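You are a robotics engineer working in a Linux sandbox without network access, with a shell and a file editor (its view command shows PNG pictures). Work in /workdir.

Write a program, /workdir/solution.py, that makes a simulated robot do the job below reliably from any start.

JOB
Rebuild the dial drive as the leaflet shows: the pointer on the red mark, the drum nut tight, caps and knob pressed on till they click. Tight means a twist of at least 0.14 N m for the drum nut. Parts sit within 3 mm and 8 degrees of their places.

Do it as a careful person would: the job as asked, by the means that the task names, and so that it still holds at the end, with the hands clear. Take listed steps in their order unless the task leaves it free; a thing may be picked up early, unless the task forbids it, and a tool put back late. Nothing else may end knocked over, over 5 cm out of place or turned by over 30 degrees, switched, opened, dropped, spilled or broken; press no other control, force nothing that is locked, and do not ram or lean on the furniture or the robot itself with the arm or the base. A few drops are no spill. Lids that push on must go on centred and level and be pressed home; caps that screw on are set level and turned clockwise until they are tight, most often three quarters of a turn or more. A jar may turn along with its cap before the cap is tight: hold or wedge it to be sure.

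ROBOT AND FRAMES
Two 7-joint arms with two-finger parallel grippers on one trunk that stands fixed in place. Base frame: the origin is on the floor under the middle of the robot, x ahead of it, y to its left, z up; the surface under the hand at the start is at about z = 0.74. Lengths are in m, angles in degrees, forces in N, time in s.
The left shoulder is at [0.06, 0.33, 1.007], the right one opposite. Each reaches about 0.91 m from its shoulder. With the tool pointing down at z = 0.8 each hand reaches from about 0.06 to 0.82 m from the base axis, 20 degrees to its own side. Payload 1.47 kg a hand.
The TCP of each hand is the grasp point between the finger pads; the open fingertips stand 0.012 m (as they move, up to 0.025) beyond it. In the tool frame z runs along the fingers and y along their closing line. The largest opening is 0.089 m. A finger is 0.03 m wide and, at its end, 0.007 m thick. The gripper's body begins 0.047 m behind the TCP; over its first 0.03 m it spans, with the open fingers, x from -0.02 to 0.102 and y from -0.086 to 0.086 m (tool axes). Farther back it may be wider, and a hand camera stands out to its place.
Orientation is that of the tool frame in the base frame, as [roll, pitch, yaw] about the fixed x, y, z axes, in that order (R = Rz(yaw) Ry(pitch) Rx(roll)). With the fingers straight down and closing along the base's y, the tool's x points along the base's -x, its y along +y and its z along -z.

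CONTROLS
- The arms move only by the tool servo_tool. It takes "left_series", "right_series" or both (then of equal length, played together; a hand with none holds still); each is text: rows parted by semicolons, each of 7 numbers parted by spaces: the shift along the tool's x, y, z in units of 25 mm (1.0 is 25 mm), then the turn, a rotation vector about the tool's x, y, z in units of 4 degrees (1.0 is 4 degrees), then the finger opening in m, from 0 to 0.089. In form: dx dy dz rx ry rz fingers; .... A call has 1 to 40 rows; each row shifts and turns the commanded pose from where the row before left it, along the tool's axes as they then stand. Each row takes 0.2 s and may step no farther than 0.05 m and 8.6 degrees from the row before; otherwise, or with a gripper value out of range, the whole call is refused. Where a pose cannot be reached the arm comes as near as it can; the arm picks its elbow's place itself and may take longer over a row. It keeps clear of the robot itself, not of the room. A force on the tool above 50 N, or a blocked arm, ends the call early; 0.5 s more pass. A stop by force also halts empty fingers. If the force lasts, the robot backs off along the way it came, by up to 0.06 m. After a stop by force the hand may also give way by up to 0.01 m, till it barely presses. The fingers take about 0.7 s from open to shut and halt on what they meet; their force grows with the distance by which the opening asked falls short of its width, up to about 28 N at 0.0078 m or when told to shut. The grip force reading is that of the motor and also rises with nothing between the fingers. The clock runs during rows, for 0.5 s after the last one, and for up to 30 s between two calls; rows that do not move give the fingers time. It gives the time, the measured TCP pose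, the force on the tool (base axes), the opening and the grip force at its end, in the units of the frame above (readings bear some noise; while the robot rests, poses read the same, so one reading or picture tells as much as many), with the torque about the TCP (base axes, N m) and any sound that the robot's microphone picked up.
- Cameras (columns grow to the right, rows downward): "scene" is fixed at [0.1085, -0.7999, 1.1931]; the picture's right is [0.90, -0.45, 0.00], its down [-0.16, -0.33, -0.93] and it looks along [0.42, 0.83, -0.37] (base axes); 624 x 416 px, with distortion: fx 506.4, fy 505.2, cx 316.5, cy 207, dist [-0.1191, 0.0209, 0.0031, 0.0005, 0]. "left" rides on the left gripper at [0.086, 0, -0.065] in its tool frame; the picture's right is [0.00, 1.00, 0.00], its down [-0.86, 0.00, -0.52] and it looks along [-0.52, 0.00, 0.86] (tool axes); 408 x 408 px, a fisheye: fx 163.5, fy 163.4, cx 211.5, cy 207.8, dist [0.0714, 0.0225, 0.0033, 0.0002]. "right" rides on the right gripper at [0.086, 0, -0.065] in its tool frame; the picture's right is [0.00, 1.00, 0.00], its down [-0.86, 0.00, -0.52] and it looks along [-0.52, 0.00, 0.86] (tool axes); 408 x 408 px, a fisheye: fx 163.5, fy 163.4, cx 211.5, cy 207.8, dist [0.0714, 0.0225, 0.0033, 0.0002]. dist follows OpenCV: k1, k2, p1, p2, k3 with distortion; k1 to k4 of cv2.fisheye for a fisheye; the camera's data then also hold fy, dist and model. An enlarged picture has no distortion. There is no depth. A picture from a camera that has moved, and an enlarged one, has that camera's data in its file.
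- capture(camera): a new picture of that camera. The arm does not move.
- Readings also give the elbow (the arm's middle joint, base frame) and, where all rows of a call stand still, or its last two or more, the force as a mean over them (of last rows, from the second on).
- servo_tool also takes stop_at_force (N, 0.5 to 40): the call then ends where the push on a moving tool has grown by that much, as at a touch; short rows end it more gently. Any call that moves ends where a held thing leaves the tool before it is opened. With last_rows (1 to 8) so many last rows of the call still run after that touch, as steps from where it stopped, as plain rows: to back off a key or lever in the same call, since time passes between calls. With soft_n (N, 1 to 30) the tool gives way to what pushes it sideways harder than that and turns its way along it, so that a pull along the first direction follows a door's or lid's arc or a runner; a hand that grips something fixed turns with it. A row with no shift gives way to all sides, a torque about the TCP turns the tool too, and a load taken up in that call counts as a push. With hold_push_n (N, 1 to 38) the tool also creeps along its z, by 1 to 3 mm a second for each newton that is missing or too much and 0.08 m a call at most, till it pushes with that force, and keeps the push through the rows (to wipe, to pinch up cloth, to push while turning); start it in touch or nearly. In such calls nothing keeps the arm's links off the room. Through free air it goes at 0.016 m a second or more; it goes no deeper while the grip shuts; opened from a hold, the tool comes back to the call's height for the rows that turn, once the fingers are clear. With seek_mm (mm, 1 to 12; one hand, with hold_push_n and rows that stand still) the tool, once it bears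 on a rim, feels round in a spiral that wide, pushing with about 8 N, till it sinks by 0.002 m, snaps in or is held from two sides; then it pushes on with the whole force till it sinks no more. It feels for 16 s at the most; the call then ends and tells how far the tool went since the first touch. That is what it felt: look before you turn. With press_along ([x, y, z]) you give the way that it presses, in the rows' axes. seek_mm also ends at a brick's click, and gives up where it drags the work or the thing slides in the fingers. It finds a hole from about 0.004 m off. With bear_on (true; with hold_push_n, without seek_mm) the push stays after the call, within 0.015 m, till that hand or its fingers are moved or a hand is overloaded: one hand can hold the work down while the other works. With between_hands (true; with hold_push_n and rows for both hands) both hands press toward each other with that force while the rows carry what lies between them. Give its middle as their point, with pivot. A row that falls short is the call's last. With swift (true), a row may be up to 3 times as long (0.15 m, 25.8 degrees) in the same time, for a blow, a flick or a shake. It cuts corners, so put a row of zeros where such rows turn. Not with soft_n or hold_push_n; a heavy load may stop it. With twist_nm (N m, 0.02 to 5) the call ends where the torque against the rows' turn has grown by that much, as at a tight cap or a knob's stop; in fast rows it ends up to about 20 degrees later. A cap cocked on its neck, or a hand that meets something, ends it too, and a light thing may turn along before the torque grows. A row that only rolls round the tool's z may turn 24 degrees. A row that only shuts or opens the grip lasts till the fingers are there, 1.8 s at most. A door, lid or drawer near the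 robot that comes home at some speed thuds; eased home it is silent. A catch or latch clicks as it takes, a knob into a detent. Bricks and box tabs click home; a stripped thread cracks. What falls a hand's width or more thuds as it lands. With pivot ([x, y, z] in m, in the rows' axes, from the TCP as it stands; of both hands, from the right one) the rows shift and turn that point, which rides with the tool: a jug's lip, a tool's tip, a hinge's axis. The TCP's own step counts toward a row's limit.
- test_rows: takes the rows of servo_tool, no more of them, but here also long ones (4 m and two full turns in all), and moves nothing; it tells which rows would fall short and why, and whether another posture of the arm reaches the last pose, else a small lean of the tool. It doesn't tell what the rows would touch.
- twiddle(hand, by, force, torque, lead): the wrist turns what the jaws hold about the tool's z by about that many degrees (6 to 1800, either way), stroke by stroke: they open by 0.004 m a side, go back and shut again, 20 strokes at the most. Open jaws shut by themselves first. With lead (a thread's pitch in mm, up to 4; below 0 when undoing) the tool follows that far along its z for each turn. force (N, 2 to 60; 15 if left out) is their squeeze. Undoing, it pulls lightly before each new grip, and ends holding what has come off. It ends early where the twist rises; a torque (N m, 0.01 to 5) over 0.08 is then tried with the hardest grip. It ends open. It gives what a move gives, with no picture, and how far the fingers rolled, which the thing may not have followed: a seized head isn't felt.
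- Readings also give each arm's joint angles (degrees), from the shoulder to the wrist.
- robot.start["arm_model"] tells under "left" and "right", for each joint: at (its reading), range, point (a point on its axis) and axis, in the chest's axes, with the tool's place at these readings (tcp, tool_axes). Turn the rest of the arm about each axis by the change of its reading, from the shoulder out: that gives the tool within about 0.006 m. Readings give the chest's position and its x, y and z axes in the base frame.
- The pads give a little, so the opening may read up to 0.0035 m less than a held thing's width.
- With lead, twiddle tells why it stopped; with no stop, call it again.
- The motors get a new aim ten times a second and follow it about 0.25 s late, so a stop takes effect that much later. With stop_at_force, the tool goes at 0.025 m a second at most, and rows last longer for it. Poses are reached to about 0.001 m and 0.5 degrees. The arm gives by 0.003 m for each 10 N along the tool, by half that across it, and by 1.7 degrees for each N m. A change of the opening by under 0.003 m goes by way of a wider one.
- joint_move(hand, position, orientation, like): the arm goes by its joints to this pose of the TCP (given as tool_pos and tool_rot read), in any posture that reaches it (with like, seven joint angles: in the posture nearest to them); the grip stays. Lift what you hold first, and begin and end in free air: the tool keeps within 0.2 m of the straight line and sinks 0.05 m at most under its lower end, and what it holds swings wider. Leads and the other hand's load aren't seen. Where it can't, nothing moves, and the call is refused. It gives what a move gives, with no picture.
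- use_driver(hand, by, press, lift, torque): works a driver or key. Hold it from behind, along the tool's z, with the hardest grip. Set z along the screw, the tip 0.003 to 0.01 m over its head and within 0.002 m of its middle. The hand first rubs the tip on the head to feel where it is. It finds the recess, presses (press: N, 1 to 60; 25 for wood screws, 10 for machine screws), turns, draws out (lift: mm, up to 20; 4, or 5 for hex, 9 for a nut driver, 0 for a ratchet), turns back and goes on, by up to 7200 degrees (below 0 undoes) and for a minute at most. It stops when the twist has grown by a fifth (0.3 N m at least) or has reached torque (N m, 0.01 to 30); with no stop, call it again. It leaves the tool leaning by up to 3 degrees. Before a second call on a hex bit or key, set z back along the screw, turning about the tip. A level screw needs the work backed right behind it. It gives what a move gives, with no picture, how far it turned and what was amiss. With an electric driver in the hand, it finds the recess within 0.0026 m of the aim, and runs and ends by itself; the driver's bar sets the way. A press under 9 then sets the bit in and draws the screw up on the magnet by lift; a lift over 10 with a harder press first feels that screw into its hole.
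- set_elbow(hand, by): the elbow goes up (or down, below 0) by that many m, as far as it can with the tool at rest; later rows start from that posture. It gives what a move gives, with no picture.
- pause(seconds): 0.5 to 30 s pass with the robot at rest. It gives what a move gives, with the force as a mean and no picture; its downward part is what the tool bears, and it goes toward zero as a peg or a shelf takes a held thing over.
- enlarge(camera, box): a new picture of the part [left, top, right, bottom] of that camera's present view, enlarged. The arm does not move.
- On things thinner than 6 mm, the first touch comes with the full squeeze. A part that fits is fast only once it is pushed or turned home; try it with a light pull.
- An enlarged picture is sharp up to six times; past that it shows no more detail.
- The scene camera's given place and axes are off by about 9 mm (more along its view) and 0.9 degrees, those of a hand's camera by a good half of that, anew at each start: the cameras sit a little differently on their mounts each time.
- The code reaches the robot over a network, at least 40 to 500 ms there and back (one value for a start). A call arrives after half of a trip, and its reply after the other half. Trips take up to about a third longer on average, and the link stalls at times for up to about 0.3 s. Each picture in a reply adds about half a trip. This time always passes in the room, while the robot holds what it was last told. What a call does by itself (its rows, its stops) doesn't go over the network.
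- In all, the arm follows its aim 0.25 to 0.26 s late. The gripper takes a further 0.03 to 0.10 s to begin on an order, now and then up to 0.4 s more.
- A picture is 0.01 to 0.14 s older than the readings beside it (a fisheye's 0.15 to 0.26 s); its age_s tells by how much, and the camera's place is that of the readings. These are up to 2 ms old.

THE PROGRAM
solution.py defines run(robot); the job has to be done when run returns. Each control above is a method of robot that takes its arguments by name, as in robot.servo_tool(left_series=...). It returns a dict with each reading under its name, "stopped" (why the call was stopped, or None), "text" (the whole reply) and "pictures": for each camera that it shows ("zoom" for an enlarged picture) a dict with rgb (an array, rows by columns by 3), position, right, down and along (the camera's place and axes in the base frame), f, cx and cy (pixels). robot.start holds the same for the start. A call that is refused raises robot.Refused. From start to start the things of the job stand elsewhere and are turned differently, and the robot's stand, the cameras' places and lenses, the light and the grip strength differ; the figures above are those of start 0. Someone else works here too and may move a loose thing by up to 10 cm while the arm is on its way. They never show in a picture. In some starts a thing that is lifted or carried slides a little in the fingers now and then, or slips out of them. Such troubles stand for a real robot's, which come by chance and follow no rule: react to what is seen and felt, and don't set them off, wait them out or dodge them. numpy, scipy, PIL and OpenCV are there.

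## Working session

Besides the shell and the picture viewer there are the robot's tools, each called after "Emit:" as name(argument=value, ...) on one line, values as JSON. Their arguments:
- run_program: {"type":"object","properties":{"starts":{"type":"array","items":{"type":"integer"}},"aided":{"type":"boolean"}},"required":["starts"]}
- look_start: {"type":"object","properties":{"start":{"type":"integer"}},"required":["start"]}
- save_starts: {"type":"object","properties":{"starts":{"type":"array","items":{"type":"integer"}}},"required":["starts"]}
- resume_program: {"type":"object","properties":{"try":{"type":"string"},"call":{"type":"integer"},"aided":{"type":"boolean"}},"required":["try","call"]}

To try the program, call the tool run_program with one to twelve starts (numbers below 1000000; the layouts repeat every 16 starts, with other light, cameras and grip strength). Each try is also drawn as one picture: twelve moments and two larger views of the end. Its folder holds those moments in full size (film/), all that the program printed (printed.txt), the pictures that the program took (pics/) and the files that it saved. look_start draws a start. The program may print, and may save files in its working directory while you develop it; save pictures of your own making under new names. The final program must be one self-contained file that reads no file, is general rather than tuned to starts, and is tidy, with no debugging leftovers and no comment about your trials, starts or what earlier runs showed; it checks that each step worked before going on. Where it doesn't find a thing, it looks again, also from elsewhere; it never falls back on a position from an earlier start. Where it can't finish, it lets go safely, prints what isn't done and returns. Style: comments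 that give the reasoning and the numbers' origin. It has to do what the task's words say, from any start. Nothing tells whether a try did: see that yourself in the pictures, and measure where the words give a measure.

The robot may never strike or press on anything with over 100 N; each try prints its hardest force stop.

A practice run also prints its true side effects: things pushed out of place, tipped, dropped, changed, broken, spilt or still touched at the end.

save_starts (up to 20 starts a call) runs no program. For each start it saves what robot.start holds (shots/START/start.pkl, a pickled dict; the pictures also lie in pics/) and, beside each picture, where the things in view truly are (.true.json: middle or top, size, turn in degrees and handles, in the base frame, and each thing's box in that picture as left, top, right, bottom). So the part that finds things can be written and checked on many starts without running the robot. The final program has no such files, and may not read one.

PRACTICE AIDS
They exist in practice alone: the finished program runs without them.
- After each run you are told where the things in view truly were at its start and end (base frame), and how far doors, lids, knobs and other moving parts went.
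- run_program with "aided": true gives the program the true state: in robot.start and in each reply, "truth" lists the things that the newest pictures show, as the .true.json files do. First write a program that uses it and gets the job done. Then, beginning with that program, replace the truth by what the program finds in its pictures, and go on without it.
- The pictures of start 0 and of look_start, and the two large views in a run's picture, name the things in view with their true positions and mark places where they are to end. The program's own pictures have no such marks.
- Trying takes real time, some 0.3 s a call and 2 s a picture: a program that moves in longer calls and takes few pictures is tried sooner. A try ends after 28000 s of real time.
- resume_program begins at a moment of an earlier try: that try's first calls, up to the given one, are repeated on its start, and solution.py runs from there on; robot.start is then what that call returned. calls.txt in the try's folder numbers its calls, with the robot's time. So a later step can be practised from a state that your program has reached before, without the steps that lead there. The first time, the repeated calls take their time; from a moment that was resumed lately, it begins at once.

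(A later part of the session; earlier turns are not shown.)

View /workdir/runs/049_start192/film.png

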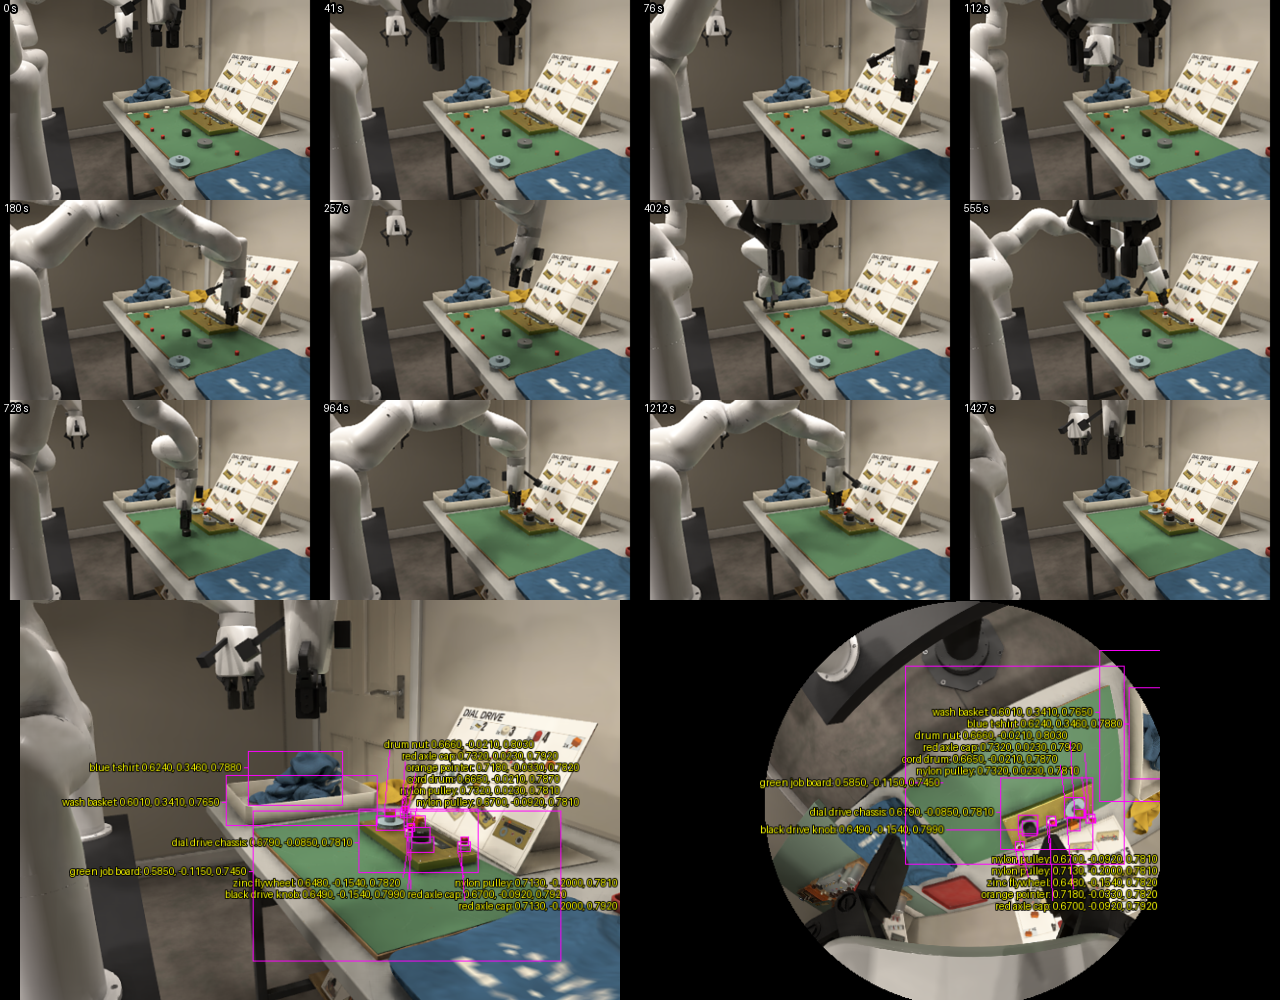

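```bash
cd /workdir; sed -n 1,520p solution.py
```

```text
"""Rebuilds the dial drive with one hand at a time.

The hand cameras find the chassis, and are calibrated on its dial.  Parts are found by fitting their outlines to
enlarged pictures, in whatever pose they lie.  Each one is gripped where the hand has room both there and at its seat,
looked at in the fingers, lowered by feel, pressed or screwed home, and looked at again.  If a check fails, the
program takes stock anew and goes on from what it sees.

Lengths are in m unless a comment says mm, angles in degrees, forces in N.
"""
import collections
import contextlib
import functools
import itertools
import math

import cv2
import numpy as np
from numpy.lib.stride_tricks import sliding_window_view
from scipy.ndimage import binary_erosion, gaussian_filter, maximum_filter
from scipy.optimize import least_squares
from scipy.spatial.transform import Rotation

MM = 0.001
UP = np.array([0.0, 0.0, 1.0])


class Trouble(Exception):
    """A move did not work out, but another try may; the message says which and how."""


class OutOfReach(Trouble):
    """The arm cannot get there, though nothing is in its way."""


class GiveUp(Exception):
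    """The job cannot go on."""


# ---------------------------------------------------------------- frames (4 x 4 matrices)

def shift(x=0.0, y=0.0, z=0.0):
    frame = np.eye(4)
    frame[:3, 3] = x, y, z
    return frame


def turn(axis, degrees):
    frame = np.eye(4)
    frame[:3, :3] = Rotation.from_rotvec(np.radians(degrees) * np.asarray(axis, float)).as_matrix()
    return frame


def turn_x(degrees):
    return turn((1, 0, 0), degrees)


def turn_y(degrees):
    return turn((0, 1, 0), degrees)


def turn_z(degrees):
    return turn((0, 0, 1), degrees)


def nudge(six):
    """The frame of a shift (m) and a rotation vector (rad)."""
    frame = shift(*six[:3])
    frame[:3, :3] = cv2.Rodrigues(np.asarray(six[3:], float))[0]
    return frame


def inv(frame):
    out = np.eye(4)
    out[:3, :3] = frame[:3, :3].T
    out[:3, 3] = -frame[:3, 3] @ frame[:3, :3]
    return out


def pointing(direction):
    """A frame whose z runs along the direction."""
    return turn_z(heading(direction)) @ turn_y(math.degrees(math.acos(np.clip(unit(direction)[2], -1, 1))))


def apply(frame, points):
    return np.asarray(points) @ frame[:3, :3].T + frame[:3, 3]


def rotvec(frame):
    return Rotation.from_matrix(frame[:3, :3]).as_rotvec()


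def between(a, b, share):
    """The frame that lies this share of the way from a to b."""
    out = a @ nudge(np.r_[0, 0, 0, share * rotvec(inv(a) @ b)])
    out[:3, 3] = (1 - share) * a[:3, 3] + share * b[:3, 3]
    return out


def apart(a, b):
    """Distance (m) and angle (degrees) between two frames."""
    return np.linalg.norm(a[:3, 3] - b[:3, 3]), np.degrees(np.linalg.norm(rotvec(inv(a) @ b)))


def alike(frames, frame, distance, angle):
    """Which of the frames lie within this distance and angle of the one."""
    near = np.linalg.norm(frames[:, :3, 3] - frame[:3, 3], axis=1) < distance
    return near & ((frames[:, :3, :3] * frame[:3, :3]).sum((1, 2)) > 1 + 2 * math.cos(math.radians(angle)))


def heading(vector):
    return math.degrees(math.atan2(vector[1], vector[0]))


def tilt(frame):
    """Degrees between the frame's z and straight up."""
    return math.degrees(math.acos(np.clip(frame[2, 2], -1, 1)))


def wrap(degrees):
    return (degrees + 180) % 360 - 180


def unit(vectors):
    return vectors / (np.linalg.norm(vectors, axis=-1, keepdims=True) + 1e-12)


# ---------------------------------------------------------------- the arms

OPEN = 0.089
FINGERS_DOWN = turn_y(180)
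# The hand camera in the tool frame, as the robot's description gives it.
CAMERA = shift(0.086, 0, -0.065) @ turn_y(-31.1) @ turn_z(90)


def fingertip(gap):
    """How far the fingertips stand beyond the TCP.  The fingers swing on 55 mm links; measured against
    the board it is 12.3 mm when open, 21.2 mm at a gap of 60 mm and 25.4 mm at 20 mm."""
    return math.sqrt(0.055 ** 2 - (gap / 2 - 0.009) ** 2) - 0.0297


def hand_frame(point, yaw, lean=0.0):
    """Fingers down at this point.  At yaw 0 the camera is on the robot's side of the fingers; a
    positive lean points the fingers away from the camera's side."""
    return shift(*point) @ turn_z(yaw) @ turn_y(-lean) @ FINGERS_DOWN


def tips_on(point, yaw, lean):
    """The shut fingertips on this point: with their middle, or at a lean with their low corner."""
    return hand_frame(point, yaw, lean) @ shift(-0.014 * bool(lean), 0, -fingertip(0))


class Arm:
    def __init__(self, robot, side):
        self.robot, self.side = robot, side
        self.sign = 1 if side == "left" else -1
        self.shoulder = np.add(robot.start["chest position"], robot.start["arm_model"][side]["point"][0])
        self.ready = self.upright_at((0.42, self.sign * 0.2, 1.04), 50)  # high over the board's near side
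        self.parked = self.upright_at((0.27, self.sign * 0.56, 1.06), 40)  # out of the other arm's way
        self.mount = np.eye(4)  # from the camera's given place to its true one
        self.gap_asked = OPEN
        self.load, self.width = None, 0.0  # what the fingers hold, as a Thing in the tool frame, and its width
        self.heard = ""
        self.unreached = []  # hand frames that it could not take after all
        self.note(robot.start)
        self.aim = self.pose  # rows count from the commanded pose, so it is tracked here

    def note(self, reply):
        self.reply = reply
        self.pose = shift(*reply[self.side + "_tool_pos"])
        self.pose[:3, :3] = Rotation.from_euler("xyz", reply[self.side + "_tool_rot"], degrees=True).as_matrix()
        self.gap = reply[self.side + "_finger_gap"]
        self.joints = reply[self.side + "_joint angles"]
        self.force = np.array(reply[self.side + "_wrist_force"])
        self.heard += str(reply.get("heard") or "")
        self.at_rest = False
        return reply

    def held(self):
        return Thing(self.load.shape, self.pose @ self.load.pose)

    def bearing(self, point):
        return heading(np.asarray(point)[:2] - self.shoulder[:2])

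    def yaw_for(self, point, roll):
        return self.bearing(point) + self.sign * roll

    def upright_at(self, point, roll):
        return hand_frame(point, self.yaw_for(point, roll))

    @property
    def wound_up(self):
        """Whether the wrist has flipped over or the shoulder is near its end stop; either costs much of the reach."""
        return self.joints[5] < 0 or abs(self.joints[0]) > 160

    def posture(self, frames):
        """With the elbow up: the wrist's place, its distance from the shoulder, its roll (0 where the camera
        points back at the arm) and its bend.  From the arm model: the upper arm is 0.295 m long, the forearm
        0.354 m, and the wrist lies 0.247 m behind the TCP and 0.076 m off the tool's axis."""
        origin, axes, elbow = frames[..., :3, 3], frames[..., :3, :3], self.shoulder + 0.2 * UP
        for _ in range(3):
            side = unit(np.einsum("...i,...ij->...j", elbow - origin, axes) * (1, 1, 0))
            wrist = origin + np.einsum("...ij,...j->...i", axes, 0.076 * side - 0.247 * UP)
            stretch = np.linalg.norm(wrist - self.shoulder, axis=-1, keepdims=True)
            way = (wrist - self.shoulder) / stretch
            along = (0.295 ** 2 - 0.354 ** 2 + stretch ** 2) / (2 * stretch)
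            rise = np.sqrt(np.maximum(0.295 ** 2 - along ** 2, 0))
            elbow = self.shoulder + along * way + rise * unit(UP - way * way[..., 2:])
        roll = self.sign * np.degrees(np.arctan2(side[..., 1], side[..., 0])) % 360
        bend = np.degrees(np.arccos(np.clip((unit(wrist - elbow) * axes[..., 2]).sum(-1), -1, 1)))
        return wrist, stretch[..., 0], roll, bend

    def strain(self, frames):
        """How awkward the hand frames are for this arm; infinite where it cannot take them.  The roll's end
        stops lie at 5 and 355 degrees, and a straight arm or wrist cannot move every way."""
        _, stretch, roll, bend = self.posture(frames)
        possible = (abs(stretch - 0.44) < 0.193) & (abs(roll - 170) < 150) & (abs(bend - 90) < 62)
        for frame in self.unreached:
            possible &= ~alike(frames, frame, 0.06, 35)
        # Reaching far across the chest, the arm has to dodge the robot itself.
        x, y, _ = (frames[:, :3, 3] - self.shoulder).T
        across = -self.sign * np.degrees(np.arctan2(y, x))
        cost = (np.maximum(stretch - 0.58, 0) / 0.04) ** 2 + (np.maximum(across - 51, 0) / 4) ** 2
        return np.where(possible, cost + abs(roll - 50) / 300, np.inf)

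    def play(self, frames, hold=0, **options):
        """Run one row for each frame and `hold` still rows.  A move that feels its way returns why it was stopped,
        or None; for any other a stop means that it has hit something or lost its load."""
        frames = list(frames)
        frames += [frames[-1] if frames else self.aim] * hold
        for first in range(0, len(frames), 40):
            rows, chunk = [], frames[first:first + 40]
            for before, after in zip([self.aim] + chunk, chunk):
                step = inv(before) @ after
                rows.append([*step[:3, 3] / 0.025, *np.degrees(rotvec(step)) / 4, self.gap_asked])
            text = ";".join(" ".join(f"{value:.5f}" for value in row) for row in rows)
            self.note(self.robot.servo_tool(**{self.side + "_series": text}, **options))
            self.aim = chunk[-1]
            if self.reply["stopped"] or "out of reach" in self.reply["text"]:
                self.aim = self.pose  # the next rows count from where it ended
                if self.reply["stopped"] and not options:
                    raise Trouble(f"the {self.side} arm was halted ({self.reply['stopped']})")
                break
        return self.reply["stopped"]

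    def path(self, start, goal, step):
        distance, angle = apart(start, goal)
        count = max(1, math.ceil(distance / step), math.ceil(angle / 8))
        return [between(start, goal, (k + 1) / count) for k in range(count)]

    def line(self, goal, step=0.02, hold=0, **options):
        return self.play(self.path(self.aim, goal, step), hold, **options)

    def swing(self, start, goal, step):
        """A straight path on which the wrist rolls the way that has no end stop in it.  The fingers' slant
        changes apart from the roll: far out it is only the slant that brings a point within reach."""
        def slanted(point, slant):
            axis = np.cross(slant, UP)
            angle = math.degrees(math.atan2(np.linalg.norm(axis), -slant[2]))
            return shift(*point) @ turn_z(self.bearing(point)) @ turn(unit(axis), angle)

        ends = []
        for frame, roll in ((start, self.joints[6] + 180), (goal, self.posture(goal)[2])):
            slant = frame[:3, 2] @ turn_z(self.bearing(frame[:3, 3]))[:3, :3]
            yaw = heading((inv(slanted(frame[:3, 3], slant)) @ frame)[:3, 1]) - 90
            ends.append(np.r_[frame[:3, 3], slant, roll + wrap(self.sign * yaw - roll)])
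        for count in itertools.count(max(1, math.ceil(apart(start, goal)[0] / step))):
            frames = [slanted(row[:3], row[3:6]) @ turn_z(self.sign * row[6]) @ FINGERS_DOWN
                      for row in np.linspace(*ends, count + 1)]
            if all(apart(a, b)[1] < 8.2 for a, b in zip(frames, frames[1:])):
                return frames[1:]

    def travel(self, goal, height):
        """Straight up to the height, across, and straight down to the goal.  Returns whether it got there."""
        lifted = shift(z=max(0.0, height - self.aim[2, 3])) @ self.aim
        above = shift(z=max(0.0, height - goal[2, 3])) @ goal
        # The arm lags and cuts corners, so it waits a row at each of them.
        frames = self.path(self.aim, lifted, 0.03) + [lifted] if lifted[2, 3] > self.aim[2, 3] + MM else []
        frames += self.swing(lifted, above, 0.04)
        if above[2, 3] > goal[2, 3] + MM:
            frames += [above] + self.path(above, goal, 0.02)
        self.play(frames, hold=1)
        if apart(self.pose, goal)[0] > 3 * MM:
            self.rest()
        distance, angle = apart(self.pose, goal)
        if distance > 8 * MM or angle > 4:
            self.aim = self.pose
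            return False
        return True

    def home_in(self, goal, within=0.4 * MM):
        """The joints stick by about 0.6 mm at the tool, so correct by the reading until the tool is at the goal."""
        for _ in range(5):
            distance, angle = apart(self.pose, goal)
            if distance < within and angle < 0.5:
                break
            self.aim = self.pose
            self.line(goal if distance > 1.5 * MM else between(self.pose, goal, 0.8), 0.01, hold=1)
        self.aim = self.pose

    def fingers(self, gap):
        self.gap_asked = float(np.clip(gap, 0, OPEN))
        self.play([], hold=2)

    def rest(self):
        """A picture is up to 0.26 s older than its pose, so the arm has to have come to rest first."""
        if not self.at_rest:
            self.note(self.robot.pause(seconds=0.6))
            self.at_rest = True

    def reset_posture(self, goal):
        """Go by the joints to the plain elbow-up posture, which is far from all joint limits."""
        like = [-self.sign * self.bearing(goal[:3, 3]), -10, 0, 125, 0, 65, float(self.posture(goal)[2]) - 180]
        angles = Rotation.from_matrix(goal[:3, :3]).as_euler("xyz", degrees=True)
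        self.note(self.robot.joint_move(hand=self.side, position=goal[:3, 3].tolist(),
                                        orientation=angles.tolist(), like=like))
        self.aim = goal if apart(goal, self.pose)[0] < 3 * MM else self.pose

    def unwind(self):
        """Get well above the board and take a fresh posture.  With a load in the fingers that may be refused."""
        self.line(shift(z=0.04) @ self.aim)
        self.line(shift(*0.6 * (self.ready - self.aim)[:3, 3]) @ self.aim, hold=1)
        with contextlib.suppress(self.robot.Refused):
            self.reset_posture(self.ready)

    def look(self, point, radius):
        """An enlarged picture of the ball of this radius round the point."""
        self.rest()
        lens = self.robot.start["pictures"][self.side]
        x, y, z = apply(inv(self.pose @ CAMERA @ self.mount), point)
        off_axis = math.atan2(math.hypot(x, y), z)
        bent = off_axis * (1 + sum(k * off_axis ** (2 * n + 2) for n, k in enumerate(lens["dist"])))
        middle = np.array([lens["cx"], lens["cy"]]) + lens["f"] * bent * unit(np.array([x, y]))
        # A sixth of the picture is the most that an enlargement resolves.
        size = min(lens["rgb"].shape[:2])
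        half = int(np.clip(lens["f"] * math.atan(radius / math.hypot(x, y, z)), size / 12, size / 4))
        u, v = np.clip(middle, half, size - half).astype(int).tolist()
        reply = self.robot.enlarge(camera=self.side, box=[u - half, v - half, u + half, v + half])
        return View(reply["pictures"]["zoom"], self)

    def frames_to_see(self, point, distance, roll, lean):
        """Hand frames that put the point in the middle of the picture, tipped ever more toward the shoulder."""
        frame = hand_frame((0, 0, 0), self.sign * roll, lean) @ shift(*-apply(CAMERA, (0, 0, distance)))
        return np.array([shift(*point) @ turn_z(self.bearing(point)) @ turn_y(-tip) @ frame for tip in range(0, 36, 5)])


# ---------------------------------------------------------------- shapes
# Sizes are given in mm.  A piece tells which points lie inside it, and which edges an eye would see.

SKIN = 0.15 * MM  # keeps a surface from hiding its own edges
EDGE_STEP = 1.3 * MM


def rod_edges(start, end, radii, eye):
    """The two outlines of a round rod whose radius goes from radii[0] to radii[1]."""
    count = max(1, round(np.linalg.norm(end - start) / EDGE_STEP))
    share = (np.arange(count)[:, None] + 0.5) / count
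    side = unit(np.cross(end - start, eye - start))
    for sign in (-1, 1):
        a, b = start + sign * radii[0] * side, end + sign * radii[1] * side
        yield a + share * (b - a), np.tile(unit(b - a), (count, 1))


class Turned:
    """A body of revolution.  The outline lists (radius, height) from the bottom up; the circles are the
    edges that show well."""

    def __init__(self, outline, circles=(), at=(0, 0)):
        self.radii, self.heights = np.array(outline, float).T * MM
        self.circles, self.foot = np.array(circles, float) * MM, np.r_[at, 0] * MM
        self.low = self.foot + (-self.radii.max(), -self.radii.max(), self.heights[0])
        self.high = self.foot + (self.radii.max(), self.radii.max(), self.heights[-1])

    def inside(self, points, skin=SKIN):
        x, y, z = np.moveaxis(points - self.foot, -1, 0)
        # Taking the narrower of two heights shrinks the flat shoulders as well as the sides.
        radius = np.minimum(*(np.interp(z + s, self.heights, self.radii, left=-1, right=-1) for s in (-skin, skin)))
        return np.hypot(x, y) < radius - skin

    def edges(self, eye):
        for radius, height in self.circles:
            angles = np.linspace(0, 2 * np.pi, max(16, round(2 * np.pi * radius / EDGE_STEP)), endpoint=False)
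            cos, sin, zero = np.cos(angles), np.sin(angles), 0 * angles
            yield self.foot + np.c_[radius * cos, radius * sin, zero + height], np.c_[-sin, cos, zero]
        for k in np.flatnonzero(np.diff(self.heights) > 3 * MM):
            ends = self.foot + np.outer(self.heights[k:k + 2], UP)
            yield from rod_edges(*ends, self.radii[k:k + 2], eye)


class Block:
    """A box with rounded edges."""

    def __init__(self, low, high, rounding=0.3):
        self.low, self.high, self.rounding = np.array(low) * MM, np.array(high) * MM, rounding * MM

    def inside(self, points, skin=SKIN):
        beyond = np.maximum(abs(points - (self.low + self.high) / 2) - (self.high - self.low) / 2 + self.rounding, 0)
        return (beyond ** 2).sum(-1) < (self.rounding - skin) ** 2

    def edges(self, eye):
        core = np.array([self.low + self.rounding, self.high - self.rounding])
        for axis in np.flatnonzero(core[1] - core[0] > 2 * MM):
            for sides in np.ndindex(2, 2):
                start, end = (core[np.insert(sides, axis, k), (0, 1, 2)] for k in (0, 1))
                outward = np.insert(2 * np.array(sides) - 1, axis, 0)
                for points, tangents in rod_edges(start, end, (self.rounding,) * 2, eye):
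                    if ((points[0] - start) * outward).min() > -1e-7:  # the outline lies on the rounding
                        yield points, tangents


class Shape:
    def __init__(self, *pieces):
        self.pieces = pieces
        self.low = np.min([piece.low for piece in pieces], 0)
        self.high = np.max([piece.high for piece in pieces], 0)

    def inside(self, points, skin=SKIN):
        return np.any([piece.inside(points, skin) for piece in self.pieces], 0)

    def hides(self, points, eye):
        """Which points (in the shape's frame) it hides from the eye."""
        hidden, share = crosses_box(eye, points, self.low, self.high)
        steps = np.r_[0, 0.7, 1.5:8:1.25, 8:60:2.5] * MM
        ways = eye - points[hidden]
        rays = (eye - ways * share[hidden, None])[:, None] + unit(ways)[:, None] * steps[:, None]
        hidden[hidden] = self.inside(rays).any(1)
        return hidden

    def edges(self, eye):
        """Points and tangents of the edges that the eye sees."""
        points, tangents = map(np.concatenate, zip(*(edge for piece in self.pieces for edge in piece.edges(eye))))
        # An edge seen end-on has no direction in the picture.
        seen = ~self.hides(points, eye) & (abs((unit(points - eye) * tangents).sum(1)) < 0.96)
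        return points[seen], tangents[seen]

    def surface(self):
        """Points all over the surface, at most 1 mm apart."""
        points = []
        for piece in self.pieces:
            axes = [np.linspace(a, b, math.ceil((b - a) / (0.8 * MM)) + 1)
                    for a, b in zip(piece.low + 1e-5, piece.high - 1e-5)]
            grid = np.stack(np.meshgrid(*axes), -1)
            solid = piece.inside(grid, 0)
            points.append(grid[solid & ~binary_erosion(solid)])
        return np.concatenate(points)


def crosses_box(eye, points, low, high):
    """Whether the lines of sight from the eye to the points pass through the box, and at what share of their
    length they are last in it."""
    way = points - eye
    way = np.where(abs(way) < 1e-9, 1e-9, way)
    a, b = (np.array(low) - eye) / way, (np.array(high) - eye) / way
    enter, leave = np.minimum(a, b).max(-1), np.maximum(a, b).min(-1)
    return (enter < leave) & (enter < 1) & (leave > 0), np.minimum(leave, 1)


# ---------------------------------------------------------------- pictures

class View:
    """An enlarged (so undistorted) picture of a hand camera."""

    def __init__(self, picture, arm):
        self.arm, self.hand, self.gap = arm, arm.pose, arm.gap
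        self.rgb = picture["rgb"]
        self.f, self.middle = picture["f"], np.array([picture["cx"], picture["cy"]])
        self.given = shift(*picture["position"])
        axes = np.array([picture["right"], picture["down"], picture["along"]]).T
        self.given[:3, :3] = Rotation.from_matrix(axes).as_matrix()
        # Logarithms make an edge as strong in shadow as in glare; the 15 keeps grain in the dark down.
        self.tone = gaussian_filter(np.log(self.rgb.astype(np.float32) + 15), (0.7, 0.7, 0))

    @property
    def pose(self):
        return self.given @ self.arm.mount

    @property
    def eye(self):
        return self.pose[:3, 3]

    def project(self, points, pose=None):
        local = apply(inv(self.pose if pose is None else pose), points)
        return self.middle + self.f * local[..., :2] / np.maximum(local[..., 2:], 1e-3)

    def holds(self, pixels, margin=3):
        return ((pixels > margin) & (pixels < np.array(self.rgb.shape[1::-1]) - 1 - margin)).all(-1)

    def sample(self, image, pixels):
        flat = pixels.reshape(-1, pixels.shape[-2], 2).astype(np.float32)
        values = cv2.remap(image, flat[..., 0], flat[..., 1], cv2.INTER_LINEAR, borderMode=cv2.BORDER_REPLICATE)
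        return values.reshape(pixels.shape[:-1] + image.shape[2:])

    def redraw(self, grid):
        """The tones at a grid of points in space, smoothed to the grid's cell, and which of them are in sight."""
        pixels = self.project(grid)
        cell = np.median(np.linalg.norm(np.diff(pixels, axis=0), axis=-1))
        tone = cv2.GaussianBlur(self.tone, (0, 0), 0.35 * cell) if cell > 1.5 else self.tone
        seen = self.sample(self.clear, pixels) > 0.99
        return self.sample(tone, pixels), seen & self.holds(pixels)

    def clear(self):
        """1 where the picture shows the room, 0 where it shows the hand."""
        rows, columns = self.rgb.shape[:2]
        pixels = np.dstack(np.meshgrid(np.arange(1.5, columns, 4), np.arange(1.5, rows, 4)))
        rays = np.dstack([(pixels - self.middle) / self.f, np.ones(pixels.shape[:2])])
        clear = (~self.behind_hand(apply(self.pose, rays))).astype(np.float32)
        return cv2.resize(cv2.erode(clear, np.ones((3, 3))), (columns, rows))

    def field(self):
        return edge_field(self.tone, 1.3)

    def behind_hand(self, points):
        """Which points the fingers or the gripper's body hide."""
        eye, points = apply(inv(self.hand), self.eye), apply(inv(self.hand), points)
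        tip, side = fingertip(self.gap), self.gap / 2
        hidden = crosses_box(eye, points, (-0.04, -0.09, -0.2), (0.03, 0.09, -0.042))[0]
        for sign in (-1, 1):
            for thickness, end in ((0.009, tip + MM), (0.018, tip - 0.018), (0.045, tip - 0.045)):
```

```bash
cd /workdir; for d in runs/048_* runs/049_*; do echo "$d twiddles: $(grep -c twiddle $d/calls.txt)"; done; grep -n -B1 twiddle runs/049_start192/calls.txt | cut -c1-260; echo; grep -B1 twiddle runs/049_start152/calls.txt | cut -c1-260
```

```text
runs/048_start142 twiddles: 3
runs/048_start149 twiddles: 3
runs/048_start150 twiddles: 3
runs/048_start151 twiddles: 3
runs/048_start164 twiddles: 3
runs/048_start207 twiddles: 4
runs/049_start152 twiddles: 3
runs/049_start153 twiddles: 3
runs/049_start154 twiddles: 3
runs/049_start156 twiddles: 3
runs/049_start157 twiddles: 3
runs/049_start192 twiddles: 8
502-502 807.6 s servo_tool
503:503 869.8 s twiddle
--
518-518 892.9 s servo_tool
519:519 964.4 s twiddle
--
531-531 981.8 s servo_tool
532:532 1041.6 s twiddle
--
542-542 1059.2 s servo_tool
543:543 1125.7 s twiddle
--
556-556 1147.7 s servo_tool
557:557 1211.7 s twiddle
--
570-570 1230.2 s servo_tool
571:571 1294.6 s twiddle
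--
584-584 1309.8 s servo_tool
585:585 1377.3 s twiddle
--
595-595 1391.8 s servo_tool
596:596 1401.2 s twiddle

441 650.2 s servo_tool
442 712.1 s twiddle
--
451 728.7 s servo_tool
452 786.5 s twiddle
--
465 804.6 s servo_tool
466 819.5 s twiddle
```

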